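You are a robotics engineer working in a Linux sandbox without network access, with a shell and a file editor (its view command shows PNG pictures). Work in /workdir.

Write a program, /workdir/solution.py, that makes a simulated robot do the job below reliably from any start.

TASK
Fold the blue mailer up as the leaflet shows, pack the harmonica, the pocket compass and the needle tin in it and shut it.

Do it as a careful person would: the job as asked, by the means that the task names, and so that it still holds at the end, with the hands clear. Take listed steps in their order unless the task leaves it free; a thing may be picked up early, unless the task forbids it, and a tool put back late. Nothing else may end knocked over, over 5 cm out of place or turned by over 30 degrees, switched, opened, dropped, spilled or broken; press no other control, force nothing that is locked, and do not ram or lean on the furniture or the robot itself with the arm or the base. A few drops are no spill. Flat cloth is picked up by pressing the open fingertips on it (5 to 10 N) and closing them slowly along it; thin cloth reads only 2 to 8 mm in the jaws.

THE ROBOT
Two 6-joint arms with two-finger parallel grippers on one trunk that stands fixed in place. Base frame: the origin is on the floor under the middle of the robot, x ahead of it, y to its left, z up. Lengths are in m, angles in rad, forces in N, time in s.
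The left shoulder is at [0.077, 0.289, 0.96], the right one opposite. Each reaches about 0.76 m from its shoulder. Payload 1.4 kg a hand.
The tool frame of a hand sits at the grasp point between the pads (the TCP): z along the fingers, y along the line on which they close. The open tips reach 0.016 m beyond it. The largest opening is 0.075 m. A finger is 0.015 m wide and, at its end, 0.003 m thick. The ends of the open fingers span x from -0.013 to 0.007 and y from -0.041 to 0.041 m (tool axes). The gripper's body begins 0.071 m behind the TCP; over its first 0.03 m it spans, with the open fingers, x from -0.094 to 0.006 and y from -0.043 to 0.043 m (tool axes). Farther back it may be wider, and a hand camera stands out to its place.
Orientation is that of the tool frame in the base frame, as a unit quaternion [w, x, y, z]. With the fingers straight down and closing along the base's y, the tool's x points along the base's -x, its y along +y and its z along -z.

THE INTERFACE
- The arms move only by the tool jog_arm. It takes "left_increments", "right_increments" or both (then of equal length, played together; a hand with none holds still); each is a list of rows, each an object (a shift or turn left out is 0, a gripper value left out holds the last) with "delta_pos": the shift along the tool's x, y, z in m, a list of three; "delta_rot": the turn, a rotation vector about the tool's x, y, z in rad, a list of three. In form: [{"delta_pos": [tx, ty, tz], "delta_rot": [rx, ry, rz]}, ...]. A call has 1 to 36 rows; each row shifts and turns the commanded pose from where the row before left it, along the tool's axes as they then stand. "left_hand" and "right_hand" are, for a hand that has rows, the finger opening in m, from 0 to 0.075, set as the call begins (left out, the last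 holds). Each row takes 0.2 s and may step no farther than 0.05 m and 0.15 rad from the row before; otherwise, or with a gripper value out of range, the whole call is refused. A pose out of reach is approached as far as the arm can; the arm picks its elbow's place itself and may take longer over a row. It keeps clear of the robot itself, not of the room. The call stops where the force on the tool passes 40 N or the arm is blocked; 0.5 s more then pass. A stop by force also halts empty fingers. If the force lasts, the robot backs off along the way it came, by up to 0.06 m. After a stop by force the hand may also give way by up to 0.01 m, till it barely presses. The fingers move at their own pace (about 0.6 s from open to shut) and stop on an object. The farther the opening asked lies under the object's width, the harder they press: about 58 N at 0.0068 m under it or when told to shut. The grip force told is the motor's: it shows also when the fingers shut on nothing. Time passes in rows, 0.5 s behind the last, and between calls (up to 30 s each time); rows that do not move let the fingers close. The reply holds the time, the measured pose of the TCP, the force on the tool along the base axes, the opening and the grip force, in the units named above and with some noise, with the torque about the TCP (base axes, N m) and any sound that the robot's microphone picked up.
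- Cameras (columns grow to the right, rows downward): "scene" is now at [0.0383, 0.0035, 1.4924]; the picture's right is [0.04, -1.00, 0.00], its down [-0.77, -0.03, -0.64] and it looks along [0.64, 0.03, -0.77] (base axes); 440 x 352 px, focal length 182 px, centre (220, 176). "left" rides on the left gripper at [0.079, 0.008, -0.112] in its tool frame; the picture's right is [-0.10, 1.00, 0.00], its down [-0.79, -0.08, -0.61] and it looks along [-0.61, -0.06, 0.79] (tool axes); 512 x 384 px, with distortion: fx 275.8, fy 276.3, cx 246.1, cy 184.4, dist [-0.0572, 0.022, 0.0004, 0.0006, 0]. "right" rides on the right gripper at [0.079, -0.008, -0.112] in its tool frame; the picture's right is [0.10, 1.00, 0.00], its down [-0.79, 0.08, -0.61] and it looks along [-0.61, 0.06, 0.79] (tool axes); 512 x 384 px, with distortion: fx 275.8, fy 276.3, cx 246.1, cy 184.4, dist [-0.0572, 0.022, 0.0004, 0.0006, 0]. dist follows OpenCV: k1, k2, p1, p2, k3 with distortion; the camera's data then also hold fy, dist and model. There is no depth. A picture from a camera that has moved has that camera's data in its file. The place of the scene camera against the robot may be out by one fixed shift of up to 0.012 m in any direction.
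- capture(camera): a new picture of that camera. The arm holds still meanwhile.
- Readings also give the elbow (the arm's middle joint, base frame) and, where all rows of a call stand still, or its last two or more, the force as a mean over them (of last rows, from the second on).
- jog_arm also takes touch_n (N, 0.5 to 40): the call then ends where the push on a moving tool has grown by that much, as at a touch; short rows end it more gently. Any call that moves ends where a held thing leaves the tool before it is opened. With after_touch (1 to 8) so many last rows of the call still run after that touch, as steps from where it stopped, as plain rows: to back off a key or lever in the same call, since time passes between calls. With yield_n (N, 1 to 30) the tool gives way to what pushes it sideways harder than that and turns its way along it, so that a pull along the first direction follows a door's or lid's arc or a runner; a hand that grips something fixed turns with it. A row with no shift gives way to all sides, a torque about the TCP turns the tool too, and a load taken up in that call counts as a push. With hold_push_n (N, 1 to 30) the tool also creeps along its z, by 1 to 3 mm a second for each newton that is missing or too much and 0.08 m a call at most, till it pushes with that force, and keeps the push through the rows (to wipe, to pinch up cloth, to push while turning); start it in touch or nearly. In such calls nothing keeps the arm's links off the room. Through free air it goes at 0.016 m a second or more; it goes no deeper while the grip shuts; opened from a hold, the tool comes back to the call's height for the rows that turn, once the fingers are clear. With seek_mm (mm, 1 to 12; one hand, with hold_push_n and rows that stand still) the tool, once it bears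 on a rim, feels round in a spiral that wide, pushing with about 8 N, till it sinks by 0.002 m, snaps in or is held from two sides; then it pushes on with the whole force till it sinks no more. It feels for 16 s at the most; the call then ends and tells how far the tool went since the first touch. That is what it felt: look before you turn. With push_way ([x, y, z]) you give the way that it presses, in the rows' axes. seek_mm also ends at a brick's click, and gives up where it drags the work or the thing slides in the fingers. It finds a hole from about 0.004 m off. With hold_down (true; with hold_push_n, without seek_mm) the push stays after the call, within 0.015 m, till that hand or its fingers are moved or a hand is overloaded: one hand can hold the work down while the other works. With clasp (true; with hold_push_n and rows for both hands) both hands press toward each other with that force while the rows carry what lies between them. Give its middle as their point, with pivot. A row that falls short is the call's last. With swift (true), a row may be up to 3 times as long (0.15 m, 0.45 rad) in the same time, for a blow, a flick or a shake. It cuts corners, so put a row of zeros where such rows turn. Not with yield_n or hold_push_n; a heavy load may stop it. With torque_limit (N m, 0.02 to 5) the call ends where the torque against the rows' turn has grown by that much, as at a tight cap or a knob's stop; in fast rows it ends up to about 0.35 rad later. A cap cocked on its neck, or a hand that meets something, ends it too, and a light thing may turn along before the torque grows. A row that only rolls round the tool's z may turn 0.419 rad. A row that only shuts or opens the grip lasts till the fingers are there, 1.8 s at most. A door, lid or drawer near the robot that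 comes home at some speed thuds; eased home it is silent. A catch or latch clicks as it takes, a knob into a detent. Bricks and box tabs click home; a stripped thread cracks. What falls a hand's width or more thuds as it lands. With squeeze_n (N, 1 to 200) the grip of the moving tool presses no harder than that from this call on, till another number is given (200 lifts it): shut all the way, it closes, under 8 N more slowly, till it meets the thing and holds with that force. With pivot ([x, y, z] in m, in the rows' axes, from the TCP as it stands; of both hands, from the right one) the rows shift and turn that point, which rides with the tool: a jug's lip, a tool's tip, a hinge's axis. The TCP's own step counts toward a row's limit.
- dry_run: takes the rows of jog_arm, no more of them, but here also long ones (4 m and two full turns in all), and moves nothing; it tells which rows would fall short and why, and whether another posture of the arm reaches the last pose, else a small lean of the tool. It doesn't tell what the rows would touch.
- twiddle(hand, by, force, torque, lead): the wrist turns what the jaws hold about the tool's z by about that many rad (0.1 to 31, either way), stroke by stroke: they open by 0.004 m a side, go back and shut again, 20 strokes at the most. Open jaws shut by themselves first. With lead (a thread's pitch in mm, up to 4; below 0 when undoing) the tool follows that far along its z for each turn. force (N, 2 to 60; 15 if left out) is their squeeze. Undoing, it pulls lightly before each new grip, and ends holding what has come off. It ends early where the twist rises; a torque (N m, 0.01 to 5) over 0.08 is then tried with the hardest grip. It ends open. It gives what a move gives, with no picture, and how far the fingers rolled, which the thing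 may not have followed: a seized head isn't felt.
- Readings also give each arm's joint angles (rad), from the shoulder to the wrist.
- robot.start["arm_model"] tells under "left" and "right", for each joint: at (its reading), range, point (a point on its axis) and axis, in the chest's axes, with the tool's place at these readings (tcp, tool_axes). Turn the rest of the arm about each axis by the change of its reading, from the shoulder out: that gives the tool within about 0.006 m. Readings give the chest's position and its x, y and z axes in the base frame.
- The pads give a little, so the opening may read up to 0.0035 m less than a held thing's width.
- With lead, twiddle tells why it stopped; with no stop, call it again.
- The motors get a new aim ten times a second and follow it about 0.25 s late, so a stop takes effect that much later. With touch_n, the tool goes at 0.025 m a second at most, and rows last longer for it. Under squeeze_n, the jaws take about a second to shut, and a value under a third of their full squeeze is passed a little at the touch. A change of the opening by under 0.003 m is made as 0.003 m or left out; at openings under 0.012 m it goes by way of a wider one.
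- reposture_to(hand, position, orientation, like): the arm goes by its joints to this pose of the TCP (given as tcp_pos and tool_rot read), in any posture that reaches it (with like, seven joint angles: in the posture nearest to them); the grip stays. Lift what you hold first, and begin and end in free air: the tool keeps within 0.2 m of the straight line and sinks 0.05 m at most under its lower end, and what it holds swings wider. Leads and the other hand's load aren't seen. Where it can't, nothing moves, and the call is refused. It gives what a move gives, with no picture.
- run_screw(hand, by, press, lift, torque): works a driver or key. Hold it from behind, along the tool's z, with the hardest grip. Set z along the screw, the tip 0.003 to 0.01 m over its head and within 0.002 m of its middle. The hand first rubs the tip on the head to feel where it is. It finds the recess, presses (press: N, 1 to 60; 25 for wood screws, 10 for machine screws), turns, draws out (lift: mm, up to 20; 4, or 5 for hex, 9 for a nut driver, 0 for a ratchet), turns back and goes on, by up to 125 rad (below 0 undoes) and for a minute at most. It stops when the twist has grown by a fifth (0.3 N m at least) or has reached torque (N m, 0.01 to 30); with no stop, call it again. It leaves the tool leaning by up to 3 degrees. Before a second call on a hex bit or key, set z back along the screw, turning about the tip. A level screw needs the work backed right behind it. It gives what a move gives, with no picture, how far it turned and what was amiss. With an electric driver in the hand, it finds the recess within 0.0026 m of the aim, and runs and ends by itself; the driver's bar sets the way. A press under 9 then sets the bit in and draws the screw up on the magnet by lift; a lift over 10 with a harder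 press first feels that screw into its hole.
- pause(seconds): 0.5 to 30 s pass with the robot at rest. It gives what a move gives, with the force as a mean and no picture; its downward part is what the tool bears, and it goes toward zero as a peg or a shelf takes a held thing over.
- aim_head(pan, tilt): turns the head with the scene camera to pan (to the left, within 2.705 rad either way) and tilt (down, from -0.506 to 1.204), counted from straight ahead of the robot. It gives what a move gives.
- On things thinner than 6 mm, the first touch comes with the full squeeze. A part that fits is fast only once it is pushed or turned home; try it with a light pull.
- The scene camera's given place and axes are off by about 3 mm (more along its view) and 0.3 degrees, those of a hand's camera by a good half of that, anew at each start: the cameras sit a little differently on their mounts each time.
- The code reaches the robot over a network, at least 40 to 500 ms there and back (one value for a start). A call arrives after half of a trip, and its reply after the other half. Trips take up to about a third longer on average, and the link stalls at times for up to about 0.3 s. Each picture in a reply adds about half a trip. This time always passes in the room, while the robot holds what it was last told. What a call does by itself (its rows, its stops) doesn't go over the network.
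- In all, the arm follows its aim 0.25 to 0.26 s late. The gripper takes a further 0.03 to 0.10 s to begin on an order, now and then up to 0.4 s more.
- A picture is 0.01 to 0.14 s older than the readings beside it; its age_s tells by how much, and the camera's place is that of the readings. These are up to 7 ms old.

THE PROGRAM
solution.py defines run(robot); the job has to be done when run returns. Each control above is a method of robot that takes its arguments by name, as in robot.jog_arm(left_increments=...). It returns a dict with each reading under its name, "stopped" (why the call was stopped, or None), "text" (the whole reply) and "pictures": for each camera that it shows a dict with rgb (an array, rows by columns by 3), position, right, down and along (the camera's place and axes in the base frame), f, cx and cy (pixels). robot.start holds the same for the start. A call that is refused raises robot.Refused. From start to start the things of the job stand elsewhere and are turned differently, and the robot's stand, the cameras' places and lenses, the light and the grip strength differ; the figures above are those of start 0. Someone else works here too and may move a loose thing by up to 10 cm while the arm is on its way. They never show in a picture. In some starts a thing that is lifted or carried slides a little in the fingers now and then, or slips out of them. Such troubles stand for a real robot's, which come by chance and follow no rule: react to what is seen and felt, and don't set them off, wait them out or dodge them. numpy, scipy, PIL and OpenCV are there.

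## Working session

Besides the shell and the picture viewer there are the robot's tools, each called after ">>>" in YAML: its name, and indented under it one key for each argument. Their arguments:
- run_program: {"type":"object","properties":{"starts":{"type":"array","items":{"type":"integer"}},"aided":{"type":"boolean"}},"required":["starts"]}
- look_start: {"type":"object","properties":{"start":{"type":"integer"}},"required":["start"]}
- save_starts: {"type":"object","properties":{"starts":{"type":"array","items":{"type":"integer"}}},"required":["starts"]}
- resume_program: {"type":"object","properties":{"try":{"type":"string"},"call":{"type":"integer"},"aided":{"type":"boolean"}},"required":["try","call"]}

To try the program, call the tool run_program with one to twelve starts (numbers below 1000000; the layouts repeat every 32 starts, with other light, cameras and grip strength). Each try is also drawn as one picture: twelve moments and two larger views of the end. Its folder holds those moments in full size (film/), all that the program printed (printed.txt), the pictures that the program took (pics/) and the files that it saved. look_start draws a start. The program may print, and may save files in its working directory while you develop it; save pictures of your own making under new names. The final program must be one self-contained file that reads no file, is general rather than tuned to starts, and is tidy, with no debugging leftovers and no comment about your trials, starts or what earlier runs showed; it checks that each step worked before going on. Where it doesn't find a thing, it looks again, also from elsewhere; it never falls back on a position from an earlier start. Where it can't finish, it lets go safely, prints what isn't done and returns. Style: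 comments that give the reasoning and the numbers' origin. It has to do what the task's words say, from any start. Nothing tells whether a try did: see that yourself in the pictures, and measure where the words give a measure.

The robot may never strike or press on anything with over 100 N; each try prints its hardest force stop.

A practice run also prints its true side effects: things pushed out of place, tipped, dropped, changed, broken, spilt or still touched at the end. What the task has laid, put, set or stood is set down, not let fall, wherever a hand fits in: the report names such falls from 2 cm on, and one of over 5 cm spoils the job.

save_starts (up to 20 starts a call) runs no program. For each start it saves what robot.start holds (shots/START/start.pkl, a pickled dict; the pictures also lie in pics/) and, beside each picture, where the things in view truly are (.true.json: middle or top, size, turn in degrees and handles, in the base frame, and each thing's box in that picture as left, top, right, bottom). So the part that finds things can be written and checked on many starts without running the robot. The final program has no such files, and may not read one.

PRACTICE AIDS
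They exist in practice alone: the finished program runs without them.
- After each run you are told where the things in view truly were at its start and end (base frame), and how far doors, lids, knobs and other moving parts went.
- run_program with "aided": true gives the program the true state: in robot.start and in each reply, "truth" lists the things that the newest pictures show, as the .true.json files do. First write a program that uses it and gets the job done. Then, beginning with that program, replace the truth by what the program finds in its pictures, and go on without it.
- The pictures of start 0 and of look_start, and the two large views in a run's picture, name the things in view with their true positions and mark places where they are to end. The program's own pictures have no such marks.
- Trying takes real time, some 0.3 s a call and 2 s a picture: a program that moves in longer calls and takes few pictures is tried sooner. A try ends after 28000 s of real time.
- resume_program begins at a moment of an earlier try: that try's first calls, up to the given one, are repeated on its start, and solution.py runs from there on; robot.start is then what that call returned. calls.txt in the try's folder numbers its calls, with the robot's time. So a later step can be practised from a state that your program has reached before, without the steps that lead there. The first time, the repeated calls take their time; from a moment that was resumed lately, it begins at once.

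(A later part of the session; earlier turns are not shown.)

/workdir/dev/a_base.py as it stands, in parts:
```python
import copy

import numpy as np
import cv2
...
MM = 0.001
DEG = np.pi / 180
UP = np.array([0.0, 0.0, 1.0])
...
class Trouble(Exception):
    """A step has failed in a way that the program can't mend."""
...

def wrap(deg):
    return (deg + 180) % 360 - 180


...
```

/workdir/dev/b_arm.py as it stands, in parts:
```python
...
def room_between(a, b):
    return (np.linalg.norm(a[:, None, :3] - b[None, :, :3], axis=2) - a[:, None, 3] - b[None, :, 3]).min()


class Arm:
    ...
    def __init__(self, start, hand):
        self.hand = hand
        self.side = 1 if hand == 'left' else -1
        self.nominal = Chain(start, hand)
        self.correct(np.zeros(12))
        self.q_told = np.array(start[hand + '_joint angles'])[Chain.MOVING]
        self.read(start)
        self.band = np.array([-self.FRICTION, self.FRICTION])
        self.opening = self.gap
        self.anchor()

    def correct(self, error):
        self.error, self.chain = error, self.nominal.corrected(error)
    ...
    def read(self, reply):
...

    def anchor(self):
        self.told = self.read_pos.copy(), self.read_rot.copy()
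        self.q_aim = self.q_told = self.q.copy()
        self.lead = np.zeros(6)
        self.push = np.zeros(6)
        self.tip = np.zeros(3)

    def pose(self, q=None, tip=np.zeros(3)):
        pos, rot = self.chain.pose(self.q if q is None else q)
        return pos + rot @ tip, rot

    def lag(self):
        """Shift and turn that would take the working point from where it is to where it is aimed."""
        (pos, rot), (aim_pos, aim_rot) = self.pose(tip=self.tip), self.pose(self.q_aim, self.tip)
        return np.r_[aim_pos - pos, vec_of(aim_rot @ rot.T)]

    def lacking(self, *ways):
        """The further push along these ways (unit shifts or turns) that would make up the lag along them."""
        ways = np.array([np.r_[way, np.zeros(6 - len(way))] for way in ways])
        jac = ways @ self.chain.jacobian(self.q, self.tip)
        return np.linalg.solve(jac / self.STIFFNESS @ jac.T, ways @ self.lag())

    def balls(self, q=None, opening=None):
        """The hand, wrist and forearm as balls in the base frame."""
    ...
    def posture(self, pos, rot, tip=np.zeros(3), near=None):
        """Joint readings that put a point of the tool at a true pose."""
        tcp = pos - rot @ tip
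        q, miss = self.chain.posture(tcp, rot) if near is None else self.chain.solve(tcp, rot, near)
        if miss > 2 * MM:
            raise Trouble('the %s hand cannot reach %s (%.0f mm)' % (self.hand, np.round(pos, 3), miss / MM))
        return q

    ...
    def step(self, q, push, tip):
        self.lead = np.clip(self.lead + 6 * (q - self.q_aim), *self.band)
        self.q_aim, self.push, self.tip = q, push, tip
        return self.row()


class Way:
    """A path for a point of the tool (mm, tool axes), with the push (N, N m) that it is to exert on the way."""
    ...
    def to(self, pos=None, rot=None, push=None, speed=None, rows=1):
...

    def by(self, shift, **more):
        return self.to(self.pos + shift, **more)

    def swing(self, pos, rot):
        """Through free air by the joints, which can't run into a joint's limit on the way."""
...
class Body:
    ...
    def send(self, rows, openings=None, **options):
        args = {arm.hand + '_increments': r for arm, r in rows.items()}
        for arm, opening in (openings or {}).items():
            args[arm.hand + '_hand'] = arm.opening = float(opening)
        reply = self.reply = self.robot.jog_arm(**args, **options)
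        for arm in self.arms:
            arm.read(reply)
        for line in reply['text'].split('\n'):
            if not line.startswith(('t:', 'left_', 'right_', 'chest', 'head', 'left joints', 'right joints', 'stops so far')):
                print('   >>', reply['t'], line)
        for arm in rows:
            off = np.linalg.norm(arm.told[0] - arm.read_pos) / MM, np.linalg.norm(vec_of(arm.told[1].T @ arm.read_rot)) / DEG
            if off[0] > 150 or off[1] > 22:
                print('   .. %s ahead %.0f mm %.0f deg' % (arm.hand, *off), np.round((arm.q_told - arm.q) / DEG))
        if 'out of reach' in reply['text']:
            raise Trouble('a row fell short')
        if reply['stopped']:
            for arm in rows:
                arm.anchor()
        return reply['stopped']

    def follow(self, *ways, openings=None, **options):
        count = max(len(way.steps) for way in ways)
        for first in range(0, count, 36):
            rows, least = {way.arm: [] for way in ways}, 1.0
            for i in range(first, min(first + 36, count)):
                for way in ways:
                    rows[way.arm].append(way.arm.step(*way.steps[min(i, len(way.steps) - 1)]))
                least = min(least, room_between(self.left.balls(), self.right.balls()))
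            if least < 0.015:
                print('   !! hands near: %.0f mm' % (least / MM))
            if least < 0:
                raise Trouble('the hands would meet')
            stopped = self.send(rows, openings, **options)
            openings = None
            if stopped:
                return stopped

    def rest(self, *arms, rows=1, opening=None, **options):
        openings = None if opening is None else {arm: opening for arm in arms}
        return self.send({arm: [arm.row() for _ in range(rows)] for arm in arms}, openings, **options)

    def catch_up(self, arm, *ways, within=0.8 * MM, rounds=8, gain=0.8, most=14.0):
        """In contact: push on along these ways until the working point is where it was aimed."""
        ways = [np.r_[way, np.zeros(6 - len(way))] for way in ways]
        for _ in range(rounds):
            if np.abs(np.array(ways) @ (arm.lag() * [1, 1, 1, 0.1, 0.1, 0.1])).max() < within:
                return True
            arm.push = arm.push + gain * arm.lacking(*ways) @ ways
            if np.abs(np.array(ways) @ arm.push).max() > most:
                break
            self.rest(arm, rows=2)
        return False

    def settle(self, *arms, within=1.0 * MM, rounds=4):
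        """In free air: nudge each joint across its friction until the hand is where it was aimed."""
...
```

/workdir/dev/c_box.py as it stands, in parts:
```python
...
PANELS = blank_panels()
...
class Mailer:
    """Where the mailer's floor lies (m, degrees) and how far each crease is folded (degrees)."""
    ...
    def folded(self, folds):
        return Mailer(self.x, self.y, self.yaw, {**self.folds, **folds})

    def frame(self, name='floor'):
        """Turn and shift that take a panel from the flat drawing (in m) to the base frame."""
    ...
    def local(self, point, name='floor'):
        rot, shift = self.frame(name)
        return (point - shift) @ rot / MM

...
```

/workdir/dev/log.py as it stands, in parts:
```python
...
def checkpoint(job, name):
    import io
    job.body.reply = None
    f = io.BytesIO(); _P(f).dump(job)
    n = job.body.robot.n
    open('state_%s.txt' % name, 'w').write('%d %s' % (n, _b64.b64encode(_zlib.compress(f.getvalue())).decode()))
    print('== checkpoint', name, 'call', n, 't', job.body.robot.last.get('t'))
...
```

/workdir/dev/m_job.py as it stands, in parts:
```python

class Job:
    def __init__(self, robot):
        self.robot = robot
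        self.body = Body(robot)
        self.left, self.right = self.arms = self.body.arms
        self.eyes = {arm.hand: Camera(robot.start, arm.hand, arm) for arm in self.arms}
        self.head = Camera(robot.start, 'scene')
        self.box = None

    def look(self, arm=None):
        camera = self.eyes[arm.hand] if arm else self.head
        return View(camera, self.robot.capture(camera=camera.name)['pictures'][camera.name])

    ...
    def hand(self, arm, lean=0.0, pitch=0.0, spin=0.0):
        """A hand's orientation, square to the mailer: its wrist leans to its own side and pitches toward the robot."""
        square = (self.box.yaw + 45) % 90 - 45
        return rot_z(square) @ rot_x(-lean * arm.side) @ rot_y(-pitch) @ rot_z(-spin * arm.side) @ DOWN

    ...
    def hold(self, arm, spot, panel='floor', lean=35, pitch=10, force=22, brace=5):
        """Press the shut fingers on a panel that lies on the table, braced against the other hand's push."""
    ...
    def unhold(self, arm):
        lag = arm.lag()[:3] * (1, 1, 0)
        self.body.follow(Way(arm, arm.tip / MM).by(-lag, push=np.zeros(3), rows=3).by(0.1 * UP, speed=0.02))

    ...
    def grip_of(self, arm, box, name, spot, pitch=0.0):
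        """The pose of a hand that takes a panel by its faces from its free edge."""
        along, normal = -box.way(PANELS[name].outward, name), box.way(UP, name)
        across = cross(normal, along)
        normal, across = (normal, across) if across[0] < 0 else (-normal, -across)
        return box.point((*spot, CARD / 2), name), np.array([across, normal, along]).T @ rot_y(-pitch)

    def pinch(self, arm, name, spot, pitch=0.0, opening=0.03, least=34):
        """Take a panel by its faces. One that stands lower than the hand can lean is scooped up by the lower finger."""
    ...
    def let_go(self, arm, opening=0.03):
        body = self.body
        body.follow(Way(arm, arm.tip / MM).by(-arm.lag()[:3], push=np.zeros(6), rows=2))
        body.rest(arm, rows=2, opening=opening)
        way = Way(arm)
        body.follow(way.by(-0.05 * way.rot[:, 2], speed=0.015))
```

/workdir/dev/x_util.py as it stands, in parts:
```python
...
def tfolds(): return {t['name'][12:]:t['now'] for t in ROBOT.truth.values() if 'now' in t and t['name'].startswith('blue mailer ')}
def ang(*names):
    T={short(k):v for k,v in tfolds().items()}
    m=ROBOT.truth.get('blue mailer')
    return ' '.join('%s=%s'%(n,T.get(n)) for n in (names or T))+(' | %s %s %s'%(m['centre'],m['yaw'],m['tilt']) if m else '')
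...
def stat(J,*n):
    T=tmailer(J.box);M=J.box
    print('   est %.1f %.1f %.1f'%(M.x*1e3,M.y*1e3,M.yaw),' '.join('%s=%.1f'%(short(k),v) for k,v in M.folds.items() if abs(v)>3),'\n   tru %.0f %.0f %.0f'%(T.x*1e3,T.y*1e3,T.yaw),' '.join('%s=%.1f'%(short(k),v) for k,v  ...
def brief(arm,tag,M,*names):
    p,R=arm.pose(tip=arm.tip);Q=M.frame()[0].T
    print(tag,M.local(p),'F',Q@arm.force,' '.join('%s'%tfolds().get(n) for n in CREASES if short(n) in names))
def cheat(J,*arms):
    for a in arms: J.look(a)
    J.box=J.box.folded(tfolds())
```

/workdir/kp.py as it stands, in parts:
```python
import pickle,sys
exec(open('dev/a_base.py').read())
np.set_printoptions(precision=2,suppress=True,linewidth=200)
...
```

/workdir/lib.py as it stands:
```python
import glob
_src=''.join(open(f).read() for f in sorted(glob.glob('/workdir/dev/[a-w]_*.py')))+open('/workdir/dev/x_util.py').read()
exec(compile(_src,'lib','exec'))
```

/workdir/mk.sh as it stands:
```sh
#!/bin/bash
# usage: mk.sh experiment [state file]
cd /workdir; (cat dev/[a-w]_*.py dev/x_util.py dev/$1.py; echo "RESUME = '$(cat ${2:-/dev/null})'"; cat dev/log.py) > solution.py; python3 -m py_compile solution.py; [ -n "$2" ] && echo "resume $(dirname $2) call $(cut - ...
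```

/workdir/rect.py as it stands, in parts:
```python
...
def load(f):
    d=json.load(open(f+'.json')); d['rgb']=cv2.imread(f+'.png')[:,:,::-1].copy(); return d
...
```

```bash
cd /workdir && python3 - <<'E'
s=open('dev/b_arm.py').read()
s=s.replace("""        self.band = np.array([-self.FRICTION, self.FRICTION])
        self.opening = self.gap
        self.anchor()
""","""        self.band = np.array([-self.FRICTION, self.FRICTION])
        self.opening = self.gap
        self.anchor()
        self.relax()
""")
s=s.replace("""    def anchor(self):
        self.told = self.read_pos.copy(), self.read_rot.copy()
        self.q_aim = self.q_told = self.q.copy()
        self.lead = np.zeros(6)
""","""    def anchor(self):
        \"\"\"At the start and after a stop, the commanded pose is the measured one.\"\"\"
        self.told = self.read_pos.copy(), self.read_rot.copy()
        self.q_told = self.q.copy()

    def relax(self):
        \"\"\"Aim at where the arm is, and push no more.\"\"\"
        self.q_aim = self.q.copy()
        self.lead = np.zeros(6)
""")
a=s.index("        if reply['stopped']:\n            for arm in rows:")
b=s.index("    def catch_up")
s=s[:a]+'''        if reply['stopped']:
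            for arm in self.arms:
                arm.anchor()
        return reply['stopped']

    def follow(self, *ways, openings=None, **options):
        """Play the ways together. One stop may be a mere jolt in the force reading: both arms then take up their
        aims again. A second one means that something is in the way."""
        count, first, jolts = max(len(way.steps) for way in ways), 0, 0
        while first < count:
            rows, least = {way.arm: [] for way in ways}, 1.0
            for i in range(first, min(first + 36, count)):
                for way in ways:
                    rows[way.arm].append(way.arm.step(*way.steps[min(i, len(way.steps) - 1)]))
                least = min(least, room_between(self.left.balls(), self.right.balls()))
            if least < 0.015:
                print('   !! hands near: %.0f mm' % (least / MM))
            if least < 0:
                raise Trouble('the hands would meet')
            stopped = self.send(rows, openings, **options)
            if not stopped:
                first, openings = first + 36, None
                continue
            jolts += 1
            if jolts > 1:
                for arm in self.arms:
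                    arm.relax()
                raise Trouble(stopped)
            row = re.search(r'row (\\d+)', stopped)
            first = min(count - 1, first + max(0, int(row.group(1)) - 2 if row else 0))
            for way in ways:
                way.arm.q_aim, way.arm.push, way.arm.tip = way.steps[min(first, len(way.steps) - 1)]
            self.send({arm: [arm.row() for _ in range(5)] for arm in self.arms})

    def rest(self, *arms, rows=1, opening=None, **options):
        ways = [Way(arm, arm.tip / MM).stay(rows) for arm in arms]
        self.follow(*ways, openings=None if opening is None else dict.fromkeys(arms, opening), **options)

'''+s[b:]
s=s.replace("""    def by(self, shift, **more):""","""    def stay(self, rows):
        self.steps += [(self.q, self.push, self.tip)] * rows
        return self

    def by(self, shift, **more):""")
open('dev/b_arm.py','w').write(s)
s=open('dev/a_base.py').read().replace("import copy\n","import copy\nimport re\n")
open('dev/a_base.py','w').write(s)
s=open('dev/m_job.py').read()
s+='''
    def steer(self, arm, tip, stations, chunk=2, most=16.0, extra=None, watch=None):
        """Follow stations (point, orientation, push, ways of yielding); after every few, add the push that is lacking."""
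        extra = np.zeros(6) if extra is None else extra
        for first in range(0, len(stations), chunk):
            way = Way(arm, tip)
            for point, rot, push, ways in stations[first:first + chunk]:
                push = six(push) + extra
                way.to(point + FLEX * push[:3], rot, push=push)
            self.body.follow(way)
            ways = np.array([six(way) for way in ways])
            if watch: watch(first + chunk - 1)
            extra = extra + 0.8 * arm.lacking(*ways) @ ways
            if np.linalg.norm(extra[:3]) > most:
                raise Trouble('the %s hand meets too much resistance' % arm.hand)
        return extra
'''
s=s.replace("\n\nclass Job:","\n\nFLEX = 0.4 * MM\n\n\nclass Job:")
open('dev/m_job.py','w').write(s)
s=open('dev/a_base.py').read()
s=s.replace("def wrap(deg):","def six(v):\n    return np.r_[v, np.zeros(6 - len(v))]\n\n\ndef wrap(deg):")
open('dev/a_base.py','w').write(s)
s=open('dev/x_util.py').read()
s+='''
def watcher(J,arm,names,every=2,cam=None):
    n=[0]
    def w(i):
        n[0]+=1
        if n[0]%every: return
        J.look(cam or arm);Q=J.box.frame()[0].T;p,_=arm.pose(tip=arm.tip)
        print(i,ang(*names).split('|')[0],'at',J.box.local(p).round().astype(int),'push',Q@arm.push[:3],'lag',(Q@arm.lag()[:3]*1e3).round().astype(int))
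    return w
def between(box,names,*keys,step=5):
    out=[]
    for a,b in zip(keys,keys[1:]):
        a,b=np.array(a,float),np.array(b,float);n=max(1,int(np.ceil(np.abs(b-a).max()/step)))
        out+=[box.folded(dict(zip(names,a+(b-a)*s))) for s in np.arange(1,n+1)/n]
    return out
'''
open('dev/x_util.py','w').write(s)
E
cat > dev/e5.py <<'E'
def main(J):
    L,R=J.arms;B=J.body;name='tuck flap';N=('bw','l','tf')
    J.hold(R,(-36,0),force=20,brace=0,lean=40)
    J.pinch(L,name,(253,0),opening=0.024,least=36)
    box=J.box;_,spot,rot=J.held
    def st(b,T): 
        return b.point(spot,name),b.frame(name)[0]@rot,b.way((T,0,0),'lid'),[b.way(UP,'lid'),np.r_[0,0,0,b.way((0,1,0))]]
    chain=('back wall','lid',name)
    e=J.steer(L,(0,0,14),[st(b,4) for b in between(box,chain,(0,0,36),(15,8,14),(80,8,7),step=4)],watch=watcher(J,L,N,3))
    J.robot.pause(seconds=5)
    J.steer(L,(0,0,14),[st(b,0) for b in between(box,chain,(80,8,7),(45,2,17),step=4)],extra=e)
    J.let_go(L);J.look(None);cheat(J,L);stat(J)
    checkpoint(J,'chain')
E
./mk.sh e5 runs/025_start24/state_lifted.txt
```

```text
resume runs/025_start24 call 123
```

>>> resume_program:
  try: "runs/025_start24"
  call: 123
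  aided: true

```text
start 24: the program ran to its end; ended at 214 s after 26 calls; force stops 0; side effects: order box is still touched; order box flap is still touched; picture: runs/031_start24/film.png
truly, at the start (base frame, m): blue mailer middle [0.516, 0.025, 0.741], turned 5.0 degrees; harmonica middle [0.409, -0.269, 0.748], turned -166.0 degrees; blue mailer inside top [0.515, 0.029, 0.743], turned 5.0 degrees; pocket compass middle [0.431, -0.373, 0.748], turned -74.0 degrees; needle tin middle [0.592, 0.411, 0.748], turned -175.0 degrees; blue mailer left front ear middle [0.416, -0.067, 0.741], turned to -0.0 degrees (shut 90.0, open 0.0); blue mailer left inner wall middle [0.328, 0.007, 0.741], turned to -0.0 degrees (shut 90.0, open 0.0); blue mailer left wall top middle [0.362, 0.01, 0.741], turned to -0.0 degrees (shut 90.0, open 0.0); blue mailer left outer wall middle [0.396, 0.013, 0.741], turned to -0.0 degrees (shut 90.0, open 0.0); blue mailer front wall middle [0.524, -0.058, 0.741], turned to 0.0 degrees (shut 90.0, open 0.0); blue mailer left back ear middle [0.401, 0.096, 0.741], turned to 0.0 degrees (shut 90.0, open 0.0); blue mailer left lid wing middle [0.401, 0.179, 0.741], turned to 0.0 degrees (shut 90.0, open 0.0); blue mailer back wall middle [0.508, 0.107, 0.741], turned to -0.0 degrees (shut 90.0, open 0.0); blue mailer lid middle [0.5, 0.188, 0.741], turned to -0.0 degrees (shut 90.0, open 0.0); blue mailer right front ear middle [0.63, -0.047, 0.741], turned to -0.0 degrees (shut 90.0, open 0.0); blue mailer tuck flap middle [0.493, 0.266, 0.741], turned to -0.0 degrees (shut 90.0, open 0.0)
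truly, at the end (base frame, m): blue mailer middle [0.419, -0.025, 0.746], turned 5.0 degrees; harmonica middle [0.409, -0.269, 0.748], turned -166.0 degrees; blue mailer inside top [0.419, -0.021, 0.748], turned 5.0 degrees; pocket compass middle [0.431, -0.373, 0.748], turned -74.0 degrees; needle tin middle [0.592, 0.411, 0.748], turned -175.0 degrees; blue mailer tuck flap middle [0.41, 0.077, 0.934], turned to 10.2 degrees (shut 90.0, open 0.0); blue mailer front wall middle [0.426, -0.107, 0.742], turned to 7.2 degrees (shut 90.0, open 0.0); blue mailer lid middle [0.412, 0.063, 0.858], turned to 7.3 degrees (shut 90.0, open 0.0); blue mailer back wall middle [0.414, 0.038, 0.78], turned to 62.7 degrees (shut 90.0, open 0.0); blue mailer right front ear middle [0.533, -0.097, 0.742], turned to 0.0 degrees (shut 90.0, open 0.0); blue mailer left front ear middle [0.319, -0.115, 0.742], turned to 0.0 degrees (shut 90.0, open 0.0); blue mailer right outer wall middle [0.539, -0.015, 0.747], turned to 1.1 degrees (shut 90.0, open 0.0); blue mailer left outer wall middle [0.299, -0.035, 0.747], turned to 1.2 degrees (shut 90.0, open 0.0); blue mailer right lid wing middle [0.511, 0.071, 0.858], turned to 0.3 degrees (shut 90.0, open 0.0); blue mailer left lid wing middle [0.312, 0.054, 0.858], turned to 0.2 degrees (shut 90.0, open 0.0); blue mailer right back ear middle [0.521, 0.047, 0.779], turned to 0.2 degrees (shut 90.0, open 0.0)
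truly, parts that move: blue mailer left front ear turns from 90 (shut) to 0 (open) degrees: -0 at the start, -0 to -0 on the way, 0 at the end; blue mailer left inner wall turns from 90 (shut) to 0 (open) degrees: -0 at the start, -0 to -0 on the way, -0 at the end; blue mailer left wall top turns from 90 (shut) to 0 (open) degrees: -0 at the start, -0 to -0 on the way, -0 at the end; blue mailer left outer wall turns from 90 (shut) to 0 (open) degrees: -0 at the start, -0 to 1.2 on the way, 1.2 at the end; blue mailer front wall turns from 90 (shut) to 0 (open) degrees: 0 at the start, 0 to 7.2 on the way, 7.2 at the end; blue mailer left back ear turns from 90 (shut) to 0 (open) degrees: 0 at the start, 0 to 0.2 on the way, 0.2 at the end; blue mailer left lid wing turns from 90 (shut) to 0 (open) degrees: 0 at the start, 0 to 0.2 on the way, 0.2 at the end; blue mailer back wall turns from 90 (shut) to 0 (open) degrees: -0 at the start, -0.1 to 62.9 on the way, 62.7 at the end
5 bw=13.1 l=6.4 tf=16.6  at [235  -1  77] push [ 3.6 -0.   1.2] lag [2 1 4]
11 bw=28.6 l=8.9 tf=14.8  at [194  -2 147] push [2.6 0.  2.9] lag [-1  2 -1]
17 bw=53.8 l=7.8 tf=11.2  at [128  -1 192] push [ 0.  -0.   4.6] lag [-1  1 -2]
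Traceback (most recent call last):
  File "solution.py", line 1127, in run
    try: main(job)
         ~~~~^^^^^
  File "solution.py", line 1069, in main
    e=J.steer(L,(0,0,14),[st(b,4) for b in between(box,chain,(0,0,36),(15,8,14),(80,8,7),step=4)],watch=watcher(J,L,N,3))
  File "solution.py", line 1000, in steer
    way.to(point + FLEX * push[:3], rot, push=push)
    ~~~~~~^^^^^^^^^^^^^^^^^^^^^^^^^^^^^^^^^^^^^^^^^
  File "solution.py", line 276, in to
    self.q = self.arm.posture(self.pos + s * (pos - self.pos), self.rot @ rot_of(s * spin), self.tip, self.q)
             ~~~~~~~~~~~~~~~~^^^^^^^^^^^^^^^^^^^^^^^^^^^^^^^^^^^^^^^^^^^^^^^^^^^^^^^^^^^^^^^^^^^^^^^^^^^^^^^^
  File "solution.py", line 227, in posture
    raise Trouble('the %s hand cannot reach %s (%.0f mm)' % (self.hand, np.round(pos, 3), miss / MM))
<run_path>.Trouble: the left hand cannot reach [0.4 0.  0.9] (33 mm)
```

```bash
cd /workdir && cat > off.py <<'E'
exec(open('/workdir/lib.py').read())
import pickle
START=pickle.load(open('/workdir/shots/24/start.pkl','rb'))
class FR: start=START
J=Job(FR());L,R=J.arms
def marg(arm,pos,rot,tip=(0,0,14)):
    q,miss=arm.chain.posture(pos-rot@np.array(tip)*MM,rot)
    if miss>2*MM: return -miss/MM,q
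    return np.minimum(q-arm.chain.low,arm.chain.high-q).min()/DEG,q
E
cat > t1.py <<'E'
exec(open('off.py').read())
print(L.chain.low/DEG,L.chain.high/DEG)
for y0 in (-0.04,0.0):
  J.box=box=Mailer(0.41,y0,90)
  for pitch in (0,15,30):
    out=[]
    for bw,l,tf in ((0,0,36),(30,8,12),(60,8,10),(70,8,8),(80,8,7),(90,8,7),(100,8,7)):
        b=box.folded({'back wall':bw,'lid':l,'tuck flap':tf})
        pos,rot=J.grip_of(L,b,'tuck flap',(253,0),pitch)
        m,q=marg(L,pos,rot);out.append(round(m))
    print(y0,pitch,out,q/DEG)
E
python3 t1.py
```

```text
[-148.  -88.    2.  -88.    2. -118.] [173. 118. 175.  88. 178. 118.]
-0.04 0 [35, 38, 17, 4, -118, -96, -114] [ 47.   54.1  40.1  76.3 106.9  48.7]
-0.04 15 [34, 50, 37, 26, 11, -99, -84] [ 50.9  53.5  40.1  77.1 117.5  48.2]
-0.04 30 [37, 40, 57, 46, 32, 14, -55] [ 54.8  53.5  40.1  81.1 128.3  46.6]
0.0 0 [36, 33, 17, 8, -59, -84, -115] [ 44.2  51.4  41.9  88.  107.8  44.8]
0.0 15 [33, 48, 38, 29, 17, -19, -118] [ 48.1  56.8  30.6  82.5 117.8  46.4]
0.0 30 [33, 41, 57, 48, 37, 22, 0] [ 52.   55.4  34.9  88.  128.3  44.8]
```

```bash
cd /workdir && cat > dev/e5.py <<'E'
def main(J):
    L,R=J.arms;B=J.body;name='tuck flap';N=('bw','l','tf')
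    J.hold(R,(-20,0),force=21,brace=0,lean=40)
    J.pinch(L,name,(253,0),opening=0.024,least=36,pitch=22)
    box=J.box;_,spot,rot=J.held
    def st(b,T): 
        return b.point(spot,name),b.frame(name)[0]@rot,b.way((T,0,0),'lid'),[b.way(UP,'lid'),np.r_[0,0,0,b.way((0,1,0))]]
    chain=('back wall','lid',name)
    e=J.steer(L,(0,0,14),[st(b,1) for b in between(box,chain,(0,0,36),(15,8,14),(80,8,7),step=4)],watch=watcher(J,L,N,3))
    J.robot.pause(seconds=5)
    J.steer(L,(0,0,14),[st(b,0) for b in between(box,chain,(80,8,7),(45,2,17),step=4)],extra=e)
    J.let_go(L);J.look(None);cheat(J,L);stat(J)
    checkpoint(J,'chain')
    box=J.box;name='back wall';tip=(3,0,14)
    def st(a):
        b=box.folded({name:a});n=b.way(UP,name)
        return b.point((104,0,-2),name),J.hand(L,90-np.clip(a-45,33,80),10),n*np.clip((a-box.folds[name])/4,0,5),np.eye(3)
    p,rot,_,_=st(box.folds[name]-28)
    B.follow(Way(L,tip).to(p+box.way((0.2,0,0.1)),rot).to(p+box.way((0.13,0,0.0)),speed=0.02).to(p,speed=0.01),openings={L:0})
    B.settle(L,within=2*MM)
    e=J.steer(L,tip,[st(a) for a in np.arange(box.folds[name]-25,150,4)],watch=watcher(J,L,N,2))
    J.look(None);J.robot.pause(seconds=10)
    J.steer(L,tip,[st(a) for a in np.arange(148,80,-5)],extra=e)
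    J.look(None);cheat(J,L);stat(J)
    checkpoint(J,'back')
E
./mk.sh e5 runs/025_start24/state_lifted.txt
```

```text
resume runs/025_start24 call 123
```

>>> resume_program:
  try: "runs/025_start24"
  call: 123
  aided: true

```text
start 24: the program ran to its end; ended at 286 s after 81 calls; force stops 0; side effects: order box is still touched; order box lid is still touched; picture: runs/032_start24/film.png
truly, at the start (base frame, m): blue mailer middle [0.516, 0.025, 0.741], turned 5.0 degrees; harmonica middle [0.409, -0.269, 0.748], turned -166.0 degrees; blue mailer inside top [0.515, 0.029, 0.743], turned 5.0 degrees; pocket compass middle [0.431, -0.373, 0.748], turned -74.0 degrees; needle tin middle [0.592, 0.411, 0.748], turned -175.0 degrees; blue mailer left front ear middle [0.416, -0.067, 0.741], turned to -0.0 degrees (shut 90.0, open 0.0); blue mailer left inner wall middle [0.328, 0.007, 0.741], turned to -0.0 degrees (shut 90.0, open 0.0); blue mailer left wall top middle [0.362, 0.01, 0.741], turned to -0.0 degrees (shut 90.0, open 0.0); blue mailer left outer wall middle [0.396, 0.013, 0.741], turned to -0.0 degrees (shut 90.0, open 0.0); blue mailer front wall middle [0.524, -0.058, 0.741], turned to 0.0 degrees (shut 90.0, open 0.0); blue mailer left back ear middle [0.401, 0.096, 0.741], turned to 0.0 degrees (shut 90.0, open 0.0); blue mailer left lid wing middle [0.401, 0.179, 0.741], turned to 0.0 degrees (shut 90.0, open 0.0); blue mailer back wall middle [0.508, 0.107, 0.741], turned to -0.0 degrees (shut 90.0, open 0.0); blue mailer lid middle [0.5, 0.188, 0.741], turned to -0.0 degrees (shut 90.0, open 0.0); blue mailer right front ear middle [0.63, -0.047, 0.741], turned to -0.0 degrees (shut 90.0, open 0.0); blue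 mailer tuck flap middle [0.493, 0.266, 0.741], turned to -0.0 degrees (shut 90.0, open 0.0)
truly, at the end (base frame, m): blue mailer middle [0.42, -0.025, 0.741], turned 5.0 degrees; harmonica middle [0.409, -0.269, 0.748], turned -166.0 degrees; blue mailer inside top [0.42, -0.021, 0.743], turned 5.0 degrees; pocket compass middle [0.431, -0.373, 0.748], turned -74.0 degrees; blue mailer lid middle [0.416, 0.021, 0.854], turned to 0.2 degrees (shut 90.0, open 0.0); blue mailer back wall middle [0.416, 0.025, 0.773], turned to 92.6 degrees (shut 90.0, open 0.0); blue mailer front wall middle [0.427, -0.107, 0.745], turned to 7.2 degrees (shut 90.0, open 0.0); blue mailer right lid wing middle [0.516, 0.029, 0.854], turned to 0.3 degrees (shut 90.0, open 0.0); blue mailer right back ear middle [0.523, 0.034, 0.772], turned to -1.0 degrees (shut 90.0, open 0.0); blue mailer left lid wing middle [0.316, 0.013, 0.854], turned to 0.2 degrees (shut 90.0, open 0.0); blue mailer tuck flap middle [0.417, 0.01, 0.931], turned to 15.2 degrees (shut 90.0, open 0.0); blue mailer right front ear middle [0.534, -0.097, 0.745], turned to 0.0 degrees (shut 90.0, open 0.0); blue mailer right outer wall middle [0.539, -0.015, 0.741], turned to 0.0 degrees (shut 90.0, open 0.0); blue mailer left front ear middle [0.319, -0.115, 0.745], turned to 0.0 degrees (shut 90.0, open 0.0); blue mailer left outer wall middle [0.3, -0.035, 0.742], turned to 0.0 degrees (shut 90.0, open 0.0); blue mailer left wall top middle [0.266, -0.038, 0.742], turned to -0.0 degrees (shut 90.0, open 0.0)
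truly, parts that move: blue mailer left front ear turns from 90 (shut) to 0 (open) degrees: -0 at the start, -0 to -0 on the way, 0 at the end; blue mailer left inner wall turns from 90 (shut) to 0 (open) degrees: -0 at the start, -0 to -0 on the way, -0 at the end; blue mailer left wall top turns from 90 (shut) to 0 (open) degrees: -0 at the start, -0 to -0 on the way, -0 at the end; blue mailer left outer wall turns from 90 (shut) to 0 (open) degrees: -0 at the start, -0 to 0.1 on the way, 0 at the end; blue mailer front wall turns from 90 (shut) to 0 (open) degrees: 0 at the start, 0 to 7.2 on the way, 7.2 at the end; blue mailer left back ear turns from 90 (shut) to 0 (open) degrees: 0 at the start, -7.9 to 0.2 on the way, -1 at the end; blue mailer left lid wing turns from 90 (shut) to 0 (open) degrees: 0 at the start, 0 to 0.2 on the way, 0.2 at the end; blue mailer back wall turns from 90 (shut) to 0 (open) degrees: -0 at the start, -0.1 to 138.8 on the way, 92.6 at the end
5 bw=14.8 l=8.0 tf=15.2  at [235   1  78] push [ 0.6 -0.   1.6] lag [ 0 -1  2]
11 bw=37.3 l=8.4 tf=12.5  at [191   1 143] push [ 0.5 -0.   1.9] lag [ 1 -1  2]
17 bw=60.9 l=7.0 tf=11.1  at [125   2 185] push [-0.8 -0.   2.8] lag [ 1 -2  4]
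23 bw=80.5 l=6.0 tf=9.7  at [ 63   2 199] push [-1.7 -0.   3. ] lag [-1 -2  4]
   est 419.1 -26.2 93.8 fw=7.2 bw=40.4 tf=16.0 
   tru 420 -25 95 fw=7.2 bw=40.4 tf=16.0
== checkpoint chain call 164 t None
3 bw=46.8 l=0.9 tf=16.0  at [100  -1  23] push [ 1.1 -0.   1. ] lag [0 1 0]
7 bw=53.0 l=1.1 tf=16.0  at [91  1 37] push [0.1 0.  1.6] lag [ 1 -1 -2]
11 bw=71.0 l=0.8 tf=16.0  at [76  1 52] push [-2.9 -0.4  2.8] lag [ 4 -1 -6]
15 bw=78.9 l=0.8 tf=16.0  at [68 -2 52] push [-2.9 -0.5  0.1] lag [-1  2 -1]
19 bw=93.7 l=0.8 tf=16.0  at [53 -2 53] push [-2.1  0.2 -0.5] lag [0 2 1]
23 bw=104.0 l=0.9 tf=16.0  at [43  3 53] push [-0.9  0.8 -0.3] lag [-4 -3  0]
27 bw=125.4 l=0.8 tf=16.0  at [24  3 45] push [-1.3  0.  -2.5] lag [ 1 -3  1]
31 bw=133.9 l=-6.0 tf=16.0  at [19  2 40] push [-0.5 -0.6 -3.8] lag [-6 -3 -3]
   >> 280.3 the right forearm leant on something, up to 5 N
   >> 281.5 the right forearm leant on something, up to 4 N
   est 419.1 -26.2 93.8 fw=7.2 bw=92.6 tf=15.2 
   tru 420 -25 95 fw=7.2 bw=92.6 tf=15.2
== checkpoint back call 204 t None
```

```bash
cd /workdir && cat > fm.sh <<'E'
#!/bin/bash
# usage: fm.sh cols scale indices... : montage of the last run's film frames
cd /workdir; d=$(ls -d runs/* | sort -V | tail -1); c=$1; s=$2; shift 2; f=(); all=($(ls $d/film/*)); for i in "$@"; do f+=(${all[$i]}); done; python3 mont.py v/a.png $c $s ${f[@]}
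E
chmod +x fm.sh; ls runs/032_start24/film runs/032_start24/pics | tr '\n' ' '; cat mont.py; python3 mont.py v/a.png 2 1.4 $(ls runs/032_start24/pics/*scene.png | tail -2) $(ls runs/032_start24/pics/*left.png | tail -2)
```

```text
runs/032_start24/film: 00_181s.png 01_192s.png 02_203s.png 03_215s.png 04_227s.png 05_233s.png 06_247s.png 07_260s.png 08_266s.png 09_280s.png 10_285s.png 11_286s.png  runs/032_start24/pics: 153_left.json 153_left.png 167_left.json 167_left.png 173_left.json 173_left.png 177_left.json 177_left.png 181_left.json 181_left.png 186_left.json 186_left.png 197_scene.json 197_scene.png 198_left.json 198_left.png 205_left.json 205_left.png 209_left.json 209_left.png 212_left.json 212_left.png 215_left.json 215_left.png 218_left.json 218_left.png 221_left.json 221_left.png 225_left.json 225_left.png 228_left.json 228_left.png 230_scene.json 230_scene.png 240_scene.json 240_scene.png 241_left.json 241_left.png import sys
from PIL import Image, ImageDraw
import os
out=sys.argv[1]; cols=int(sys.argv[2]); sc=float(sys.argv[3]); fs=sys.argv[4:]
ims=[]
for f in fs:
    m=Image.open(f).convert('RGB')
    if ('left' in f or 'right' in f) and 'pics' in f: m=m.rotate(180)
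    m=m.resize((int(m.width*sc),int(m.height*sc)),Image.LANCZOS)
    ImageDraw.Draw(m).text((3,3),os.path.basename(f),fill=(255,255,0))
    ims.append(m)
w=max(m.width for m in ims);h=max(m.height for m in ims)
W=Image.new('RGB',(w*cols,h*((len(ims)+cols-1)//cols)))
for i,m in enumerate(ims): W.paste(m,(i%cols*w,i//cols*h))
W.save(out)
```

View /workdir/v/a.png

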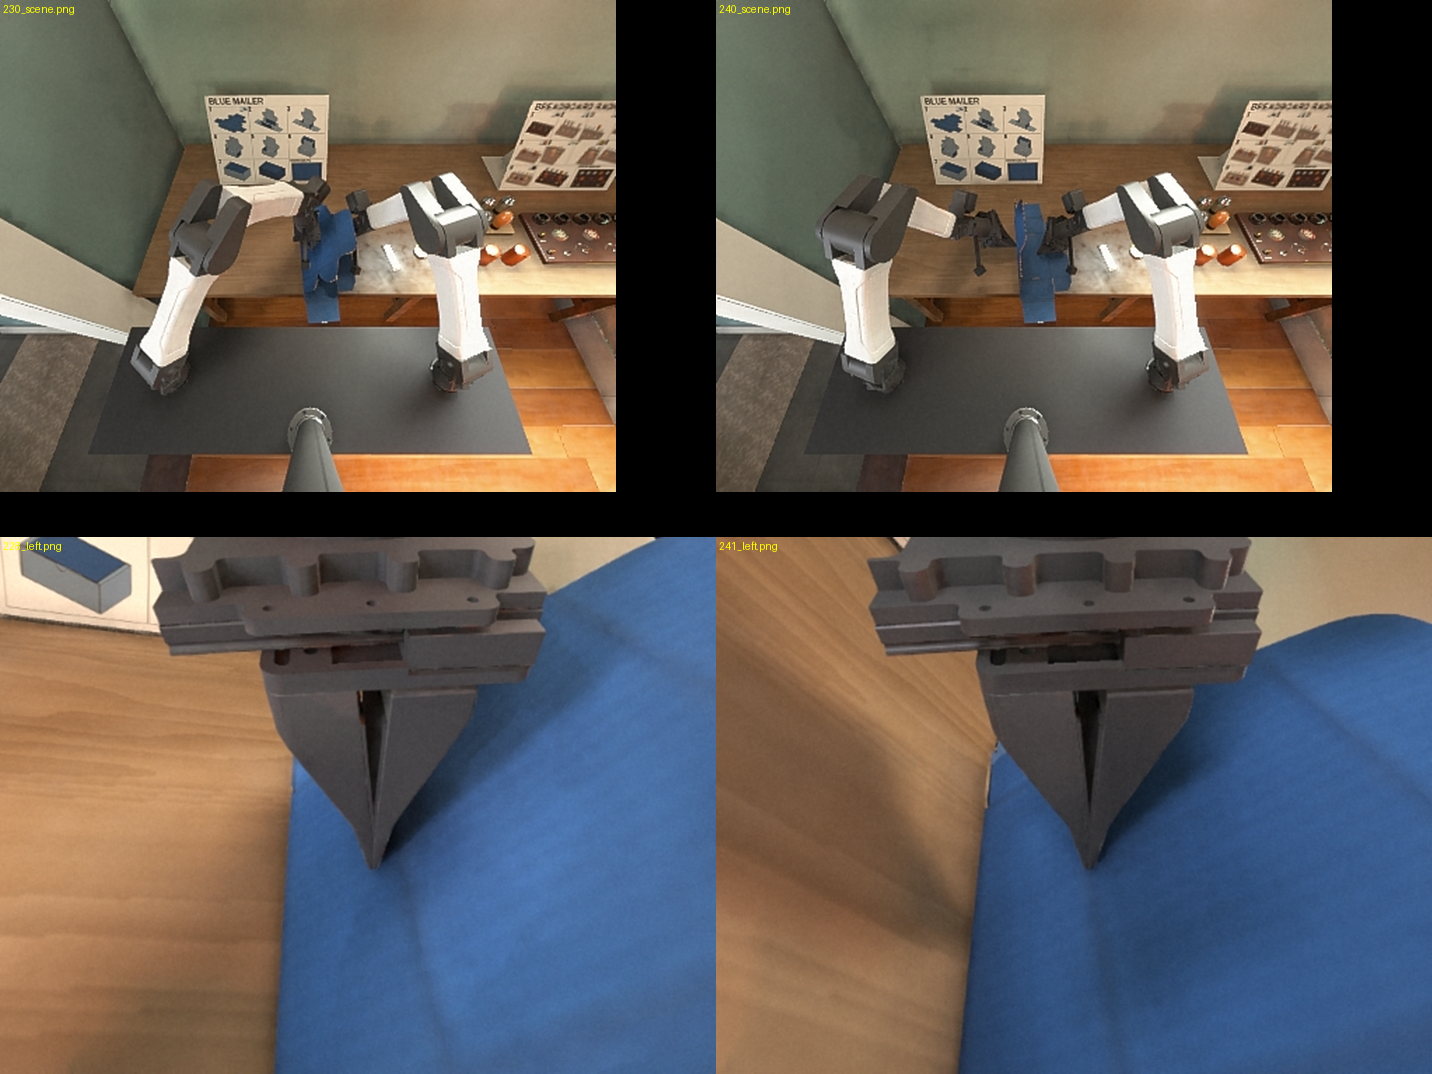

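```bash
cd /workdir && cat > dev/e6.py <<'E'
def main(J):
    L,R=J.arms;B=J.body;name='front wall';N=('fw','bw','l')
    tip=(3,0,14);box=J.box
    B.follow(Way(L,tip).to(box.point((90,25,20)),J.hand(L,50,10),push=np.zeros(6),speed=0.01))
    cheat(J,L);stat(J);box=J.box
    B.follow(Way(L,tip).to(box.point((55,25,14)),speed=0.01));B.settle(L)
    J.unhold(R)
    J.pinch(R,name,(-101,25),opening=0.024,least=35,pitch=10);J.look(None);stat(J)
    box=J.box;_,spot,rot=J.held;hinge=np.array([-51.5,25,1.5]);tip=rot.T@(hinge-spot)+(0,0,14);axis=box.way(PANELS[name].axis)
    def st(a):
        b=box.folded({name:a})
        return b.point(hinge,name),b.frame(name)[0]@rot,np.r_[-5*UP,0.17*axis],[box.way((1,0,0)),np.r_[0,0,0,axis]]
    J.steer(R,tip,[st(a) for a in np.arange(38,108,4)],watch=watcher(J,R,N,3))
    J.look(None);stat(J)
    gap=22;tip=(3,-gap/2,14)
    def st(a,lean):
        b=box.folded({name:a});n=b.way(UP,name)
        return b.point((-101,25,0),name),J.hand(R,lean,10),n*np.clip((a-80)/10,0,3),np.eye(3)
    w=Way(R,tip);p,rot,f,_=st(106,-12)
    B.follow(w.to(p,rot,push=f,rows=3),openings={R:gap*MM})
    e=J.steer(R,tip,[st(a,max(-12,-12+(a-106)/2)) for a in np.arange(106,146,4)],watch=watcher(J,R,N,2))
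    J.look(None);J.robot.pause(seconds=10)
    J.steer(R,tip,[st(a,0) for a in np.arange(142,80,-5)],extra=e)
    B.follow(Way(R,tip).to(push=np.zeros(6),rows=2).by(0.08*UP,speed=0.01))
    B.follow(Way(L).by(box.way((0.06,0,0.05)),speed=0.01))
    J.look(None);cheat(J,R);stat(J)
    checkpoint(J,'front')
E
./mk.sh e6 runs/032_start24/state_back.txt
```

```text
resume runs/032_start24 call 204
```

>>> resume_program:
  try: "runs/032_start24"
  call: 204
  aided: true

```text
start 24: the program ran to its end; ended at 355 s after 54 calls; force stops 0; side effects: none; picture: runs/033_start24/film.png
truly, at the start (base frame, m): blue mailer middle [0.516, 0.025, 0.741], turned 5.0 degrees; harmonica middle [0.409, -0.269, 0.748], turned -166.0 degrees; blue mailer inside top [0.515, 0.029, 0.743], turned 5.0 degrees; pocket compass middle [0.431, -0.373, 0.748], turned -74.0 degrees; needle tin middle [0.592, 0.411, 0.748], turned -175.0 degrees; blue mailer left front ear middle [0.416, -0.067, 0.741], turned to -0.0 degrees (shut 90.0, open 0.0); blue mailer left inner wall middle [0.328, 0.007, 0.741], turned to -0.0 degrees (shut 90.0, open 0.0); blue mailer left wall top middle [0.362, 0.01, 0.741], turned to -0.0 degrees (shut 90.0, open 0.0); blue mailer left outer wall middle [0.396, 0.013, 0.741], turned to -0.0 degrees (shut 90.0, open 0.0); blue mailer front wall middle [0.524, -0.058, 0.741], turned to 0.0 degrees (shut 90.0, open 0.0); blue mailer left back ear middle [0.401, 0.096, 0.741], turned to 0.0 degrees (shut 90.0, open 0.0); blue mailer left lid wing middle [0.401, 0.179, 0.741], turned to 0.0 degrees (shut 90.0, open 0.0); blue mailer back wall middle [0.508, 0.107, 0.741], turned to -0.0 degrees (shut 90.0, open 0.0); blue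 mailer lid middle [0.5, 0.188, 0.741], turned to -0.0 degrees (shut 90.0, open 0.0); blue mailer right front ear middle [0.63, -0.047, 0.741], turned to -0.0 degrees (shut 90.0, open 0.0); blue mailer tuck flap middle [0.493, 0.266, 0.741], turned to -0.0 degrees (shut 90.0, open 0.0)
truly, at the end (base frame, m): blue mailer middle [0.423, -0.042, 0.741], turned 11.0 degrees; harmonica middle [0.409, -0.269, 0.748], turned -166.0 degrees; blue mailer inside top [0.422, -0.038, 0.743], turned 11.0 degrees; pocket compass middle [0.431, -0.373, 0.748], turned -74.0 degrees; blue mailer lid middle [0.408, 0.04, 0.85], turned to -0.2 degrees (shut 90.0, open 0.0); blue mailer back wall middle [0.412, 0.017, 0.772], turned to 73.5 degrees (shut 90.0, open 0.0); blue mailer left lid wing middle [0.309, 0.022, 0.85], turned to 0.2 degrees (shut 90.0, open 0.0); blue mailer tuck flap middle [0.405, 0.055, 0.925], turned to 15.2 degrees (shut 90.0, open 0.0); blue mailer right lid wing middle [0.506, 0.058, 0.85], turned to 0.2 degrees (shut 90.0, open 0.0); blue mailer left back ear middle [0.306, -0.002, 0.77], turned to -0.9 degrees (shut 90.0, open 0.0); blue mailer right back ear middle [0.518, 0.037, 0.77], turned to -0.9 degrees (shut 90.0, open 0.0); blue mailer front wall middle [0.438, -0.123, 0.745], turned to 7.2 degrees (shut 90.0, open 0.0); blue mailer left front ear middle [0.332, -0.142, 0.745], turned to 0.0 degrees (shut 90.0, open 0.0); blue mailer left outer wall middle [0.305, -0.064, 0.741], turned to -0.0 degrees (shut 90.0, open 0.0); blue mailer left wall top middle [0.271, -0.071, 0.741], turned to -0.0 degrees (shut 90.0, open 0.0); blue mailer right front ear middle [0.544, -0.102, 0.745], turned to 0.0 degrees (shut 90.0, open 0.0)
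truly, parts that move: blue mailer left front ear turns from 90 (shut) to 0 (open) degrees: -0 at the start, -0 to -0 on the way, 0 at the end; blue mailer left inner wall turns from 90 (shut) to 0 (open) degrees: -0 at the start, -0 to -0 on the way, -0 at the end; blue mailer left wall top turns from 90 (shut) to 0 (open) degrees: -0 at the start, -0 to -0 on the way, -0 at the end; blue mailer left outer wall turns from 90 (shut) to 0 (open) degrees: -0 at the start, -0 to 0.1 on the way, -0 at the end; blue mailer front wall turns from 90 (shut) to 0 (open) degrees: 0 at the start, 0 to 7.2 on the way, 7.2 at the end; blue mailer left back ear turns from 90 (shut) to 0 (open) degrees: 0 at the start, -7.9 to 0.2 on the way, -0.9 at the end; blue mailer left lid wing turns from 90 (shut) to 0 (open) degrees: 0 at the start, 0 to 0.2 on the way, 0.2 at the end; blue mailer back wall turns from 90 (shut) to 0 (open) degrees: -0 at the start, -0.1 to 138.8 on the way, 73.5 at the end
   est 419.1 -26.2 93.8 fw=7.2 bw=80.3 tf=15.2 
   tru 420 -25 95 fw=7.2 bw=80.3 tf=15.2
   est 419.1 -26.2 93.8 fw=35.0 bw=80.3 tf=15.2 
   tru 421 -36 99 fw=7.2 bw=81.4 tf=15.2
5 fw=7.2 bw=81.1 l=-0.2  at [-51  38  -8] push [-0.5 -0.  -5. ] lag [  0 -13   8]
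11 fw=7.2 bw=80.7 l=-0.2  at [-47  38 -11] push [ 0.3 -0.  -5. ] lag [ -4 -13  11]
17 fw=7.2 bw=73.6 l=-0.2  at [-46  33 -15] push [ 0. -0. -5.] lag [-5 -8 15]
   est 419.1 -26.2 93.8 fw=35.0 bw=80.3 tf=15.2 
   tru 422 -40 100 fw=7.2 bw=73.6 tf=15.2
3 fw=7.2 bw=73.5 l=-0.2  at [-28  24  45] push [ 0.4 -0.2 -0.3] lag [-1  1  1]
7 fw=7.2 bw=73.5 l=-0.2  at [-21  27  37] push [-0.1 -0.1 -0.6] lag [ 3 -2  1]
   est 419.1 -26.2 93.8 fw=7.2 bw=73.5 tf=15.2 
   tru 423 -42 101 fw=7.2 bw=73.5 tf=15.2
== checkpoint front call 258 t None
```

```bash
cd /workdir && cat > dev/e6.py <<'E'
def main(J):
    L,R=J.arms;B=J.body;name='front wall';N=('fw','bw','l')
    J.hold(L,(32,25),force=18,brace=2,lean=38)
    box=J.box;gap=30;tip=(3,-gap/2,15);rot=J.hand(R,53,8)
    p=box.point((-106,25,1.5))
    B.follow(Way(R,tip).swing(p+box.way((-0.03,0,0.05)),rot).to(p+box.way((-0.022,0,0.004)),speed=0.012),openings={R:gap*MM})
    B.settle(R,within=1.5*MM,rounds=2)
    B.follow(Way(R,tip).to(p+box.way((-0.02,0,0)),push=-2*UP,rows=2).to(p,push=-2*UP+box.way((2,0,0)),speed=0.005))
    J.look(R);brief(R,'under',box,'fw')
    def st(a):
        b=box.folded({name:a});n=b.way(UP,name)
        return b.point((-104,25,0),name),J.hand(R,np.interp(a,(0,90),(53,35)),8),n*3+box.way((1,0,0))*np.interp(a,(0,50),(2,0)),np.eye(3)
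    e=J.steer(R,tip,[st(a) for a in np.arange(4,100,4)],watch=watcher(J,R,N,2))
    B.follow(Way(R,tip).to(box.point((-130,25,45)),push=np.zeros(6),speed=0.01))
    cheat(J,R);stat(J);box=J.box
    tip=(3,0,14)
    def st(a):
        b=box.folded({name:a});n=b.way(UP,name)
        return b.point((-51.5-36,25,-2),name),J.hand(R,np.interp(a,(40,120),(55,42)),10),n*np.clip((a-box.folds[name])/4,0,5),np.eye(3)
    p,rot,_,_=st(25)
    B.follow(Way(R,tip).to(p+box.way((-0.04,0,0.005)),rot,speed=0.015),openings={R:0})
    B.follow(Way(R,tip).to(p,speed=0.01))
    e=J.steer(R,tip,[st(a) for a in np.arange(30,172,5)],watch=watcher(J,R,N,2))
    B.follow(Way(R,tip).to(box.point((-16,25,7)),push=-18*UP,rows=6))
    J.look(R);brief(R,'flat',box,'fw')
    J.unhold(L);J.look(None);stat(J)
    J.box=J.box.folded(tfolds())
    checkpoint(J,'flat')
E
./mk.sh e6 runs/025_start24/state_lifted.txt
```

```text
resume runs/025_start24 call 123
```

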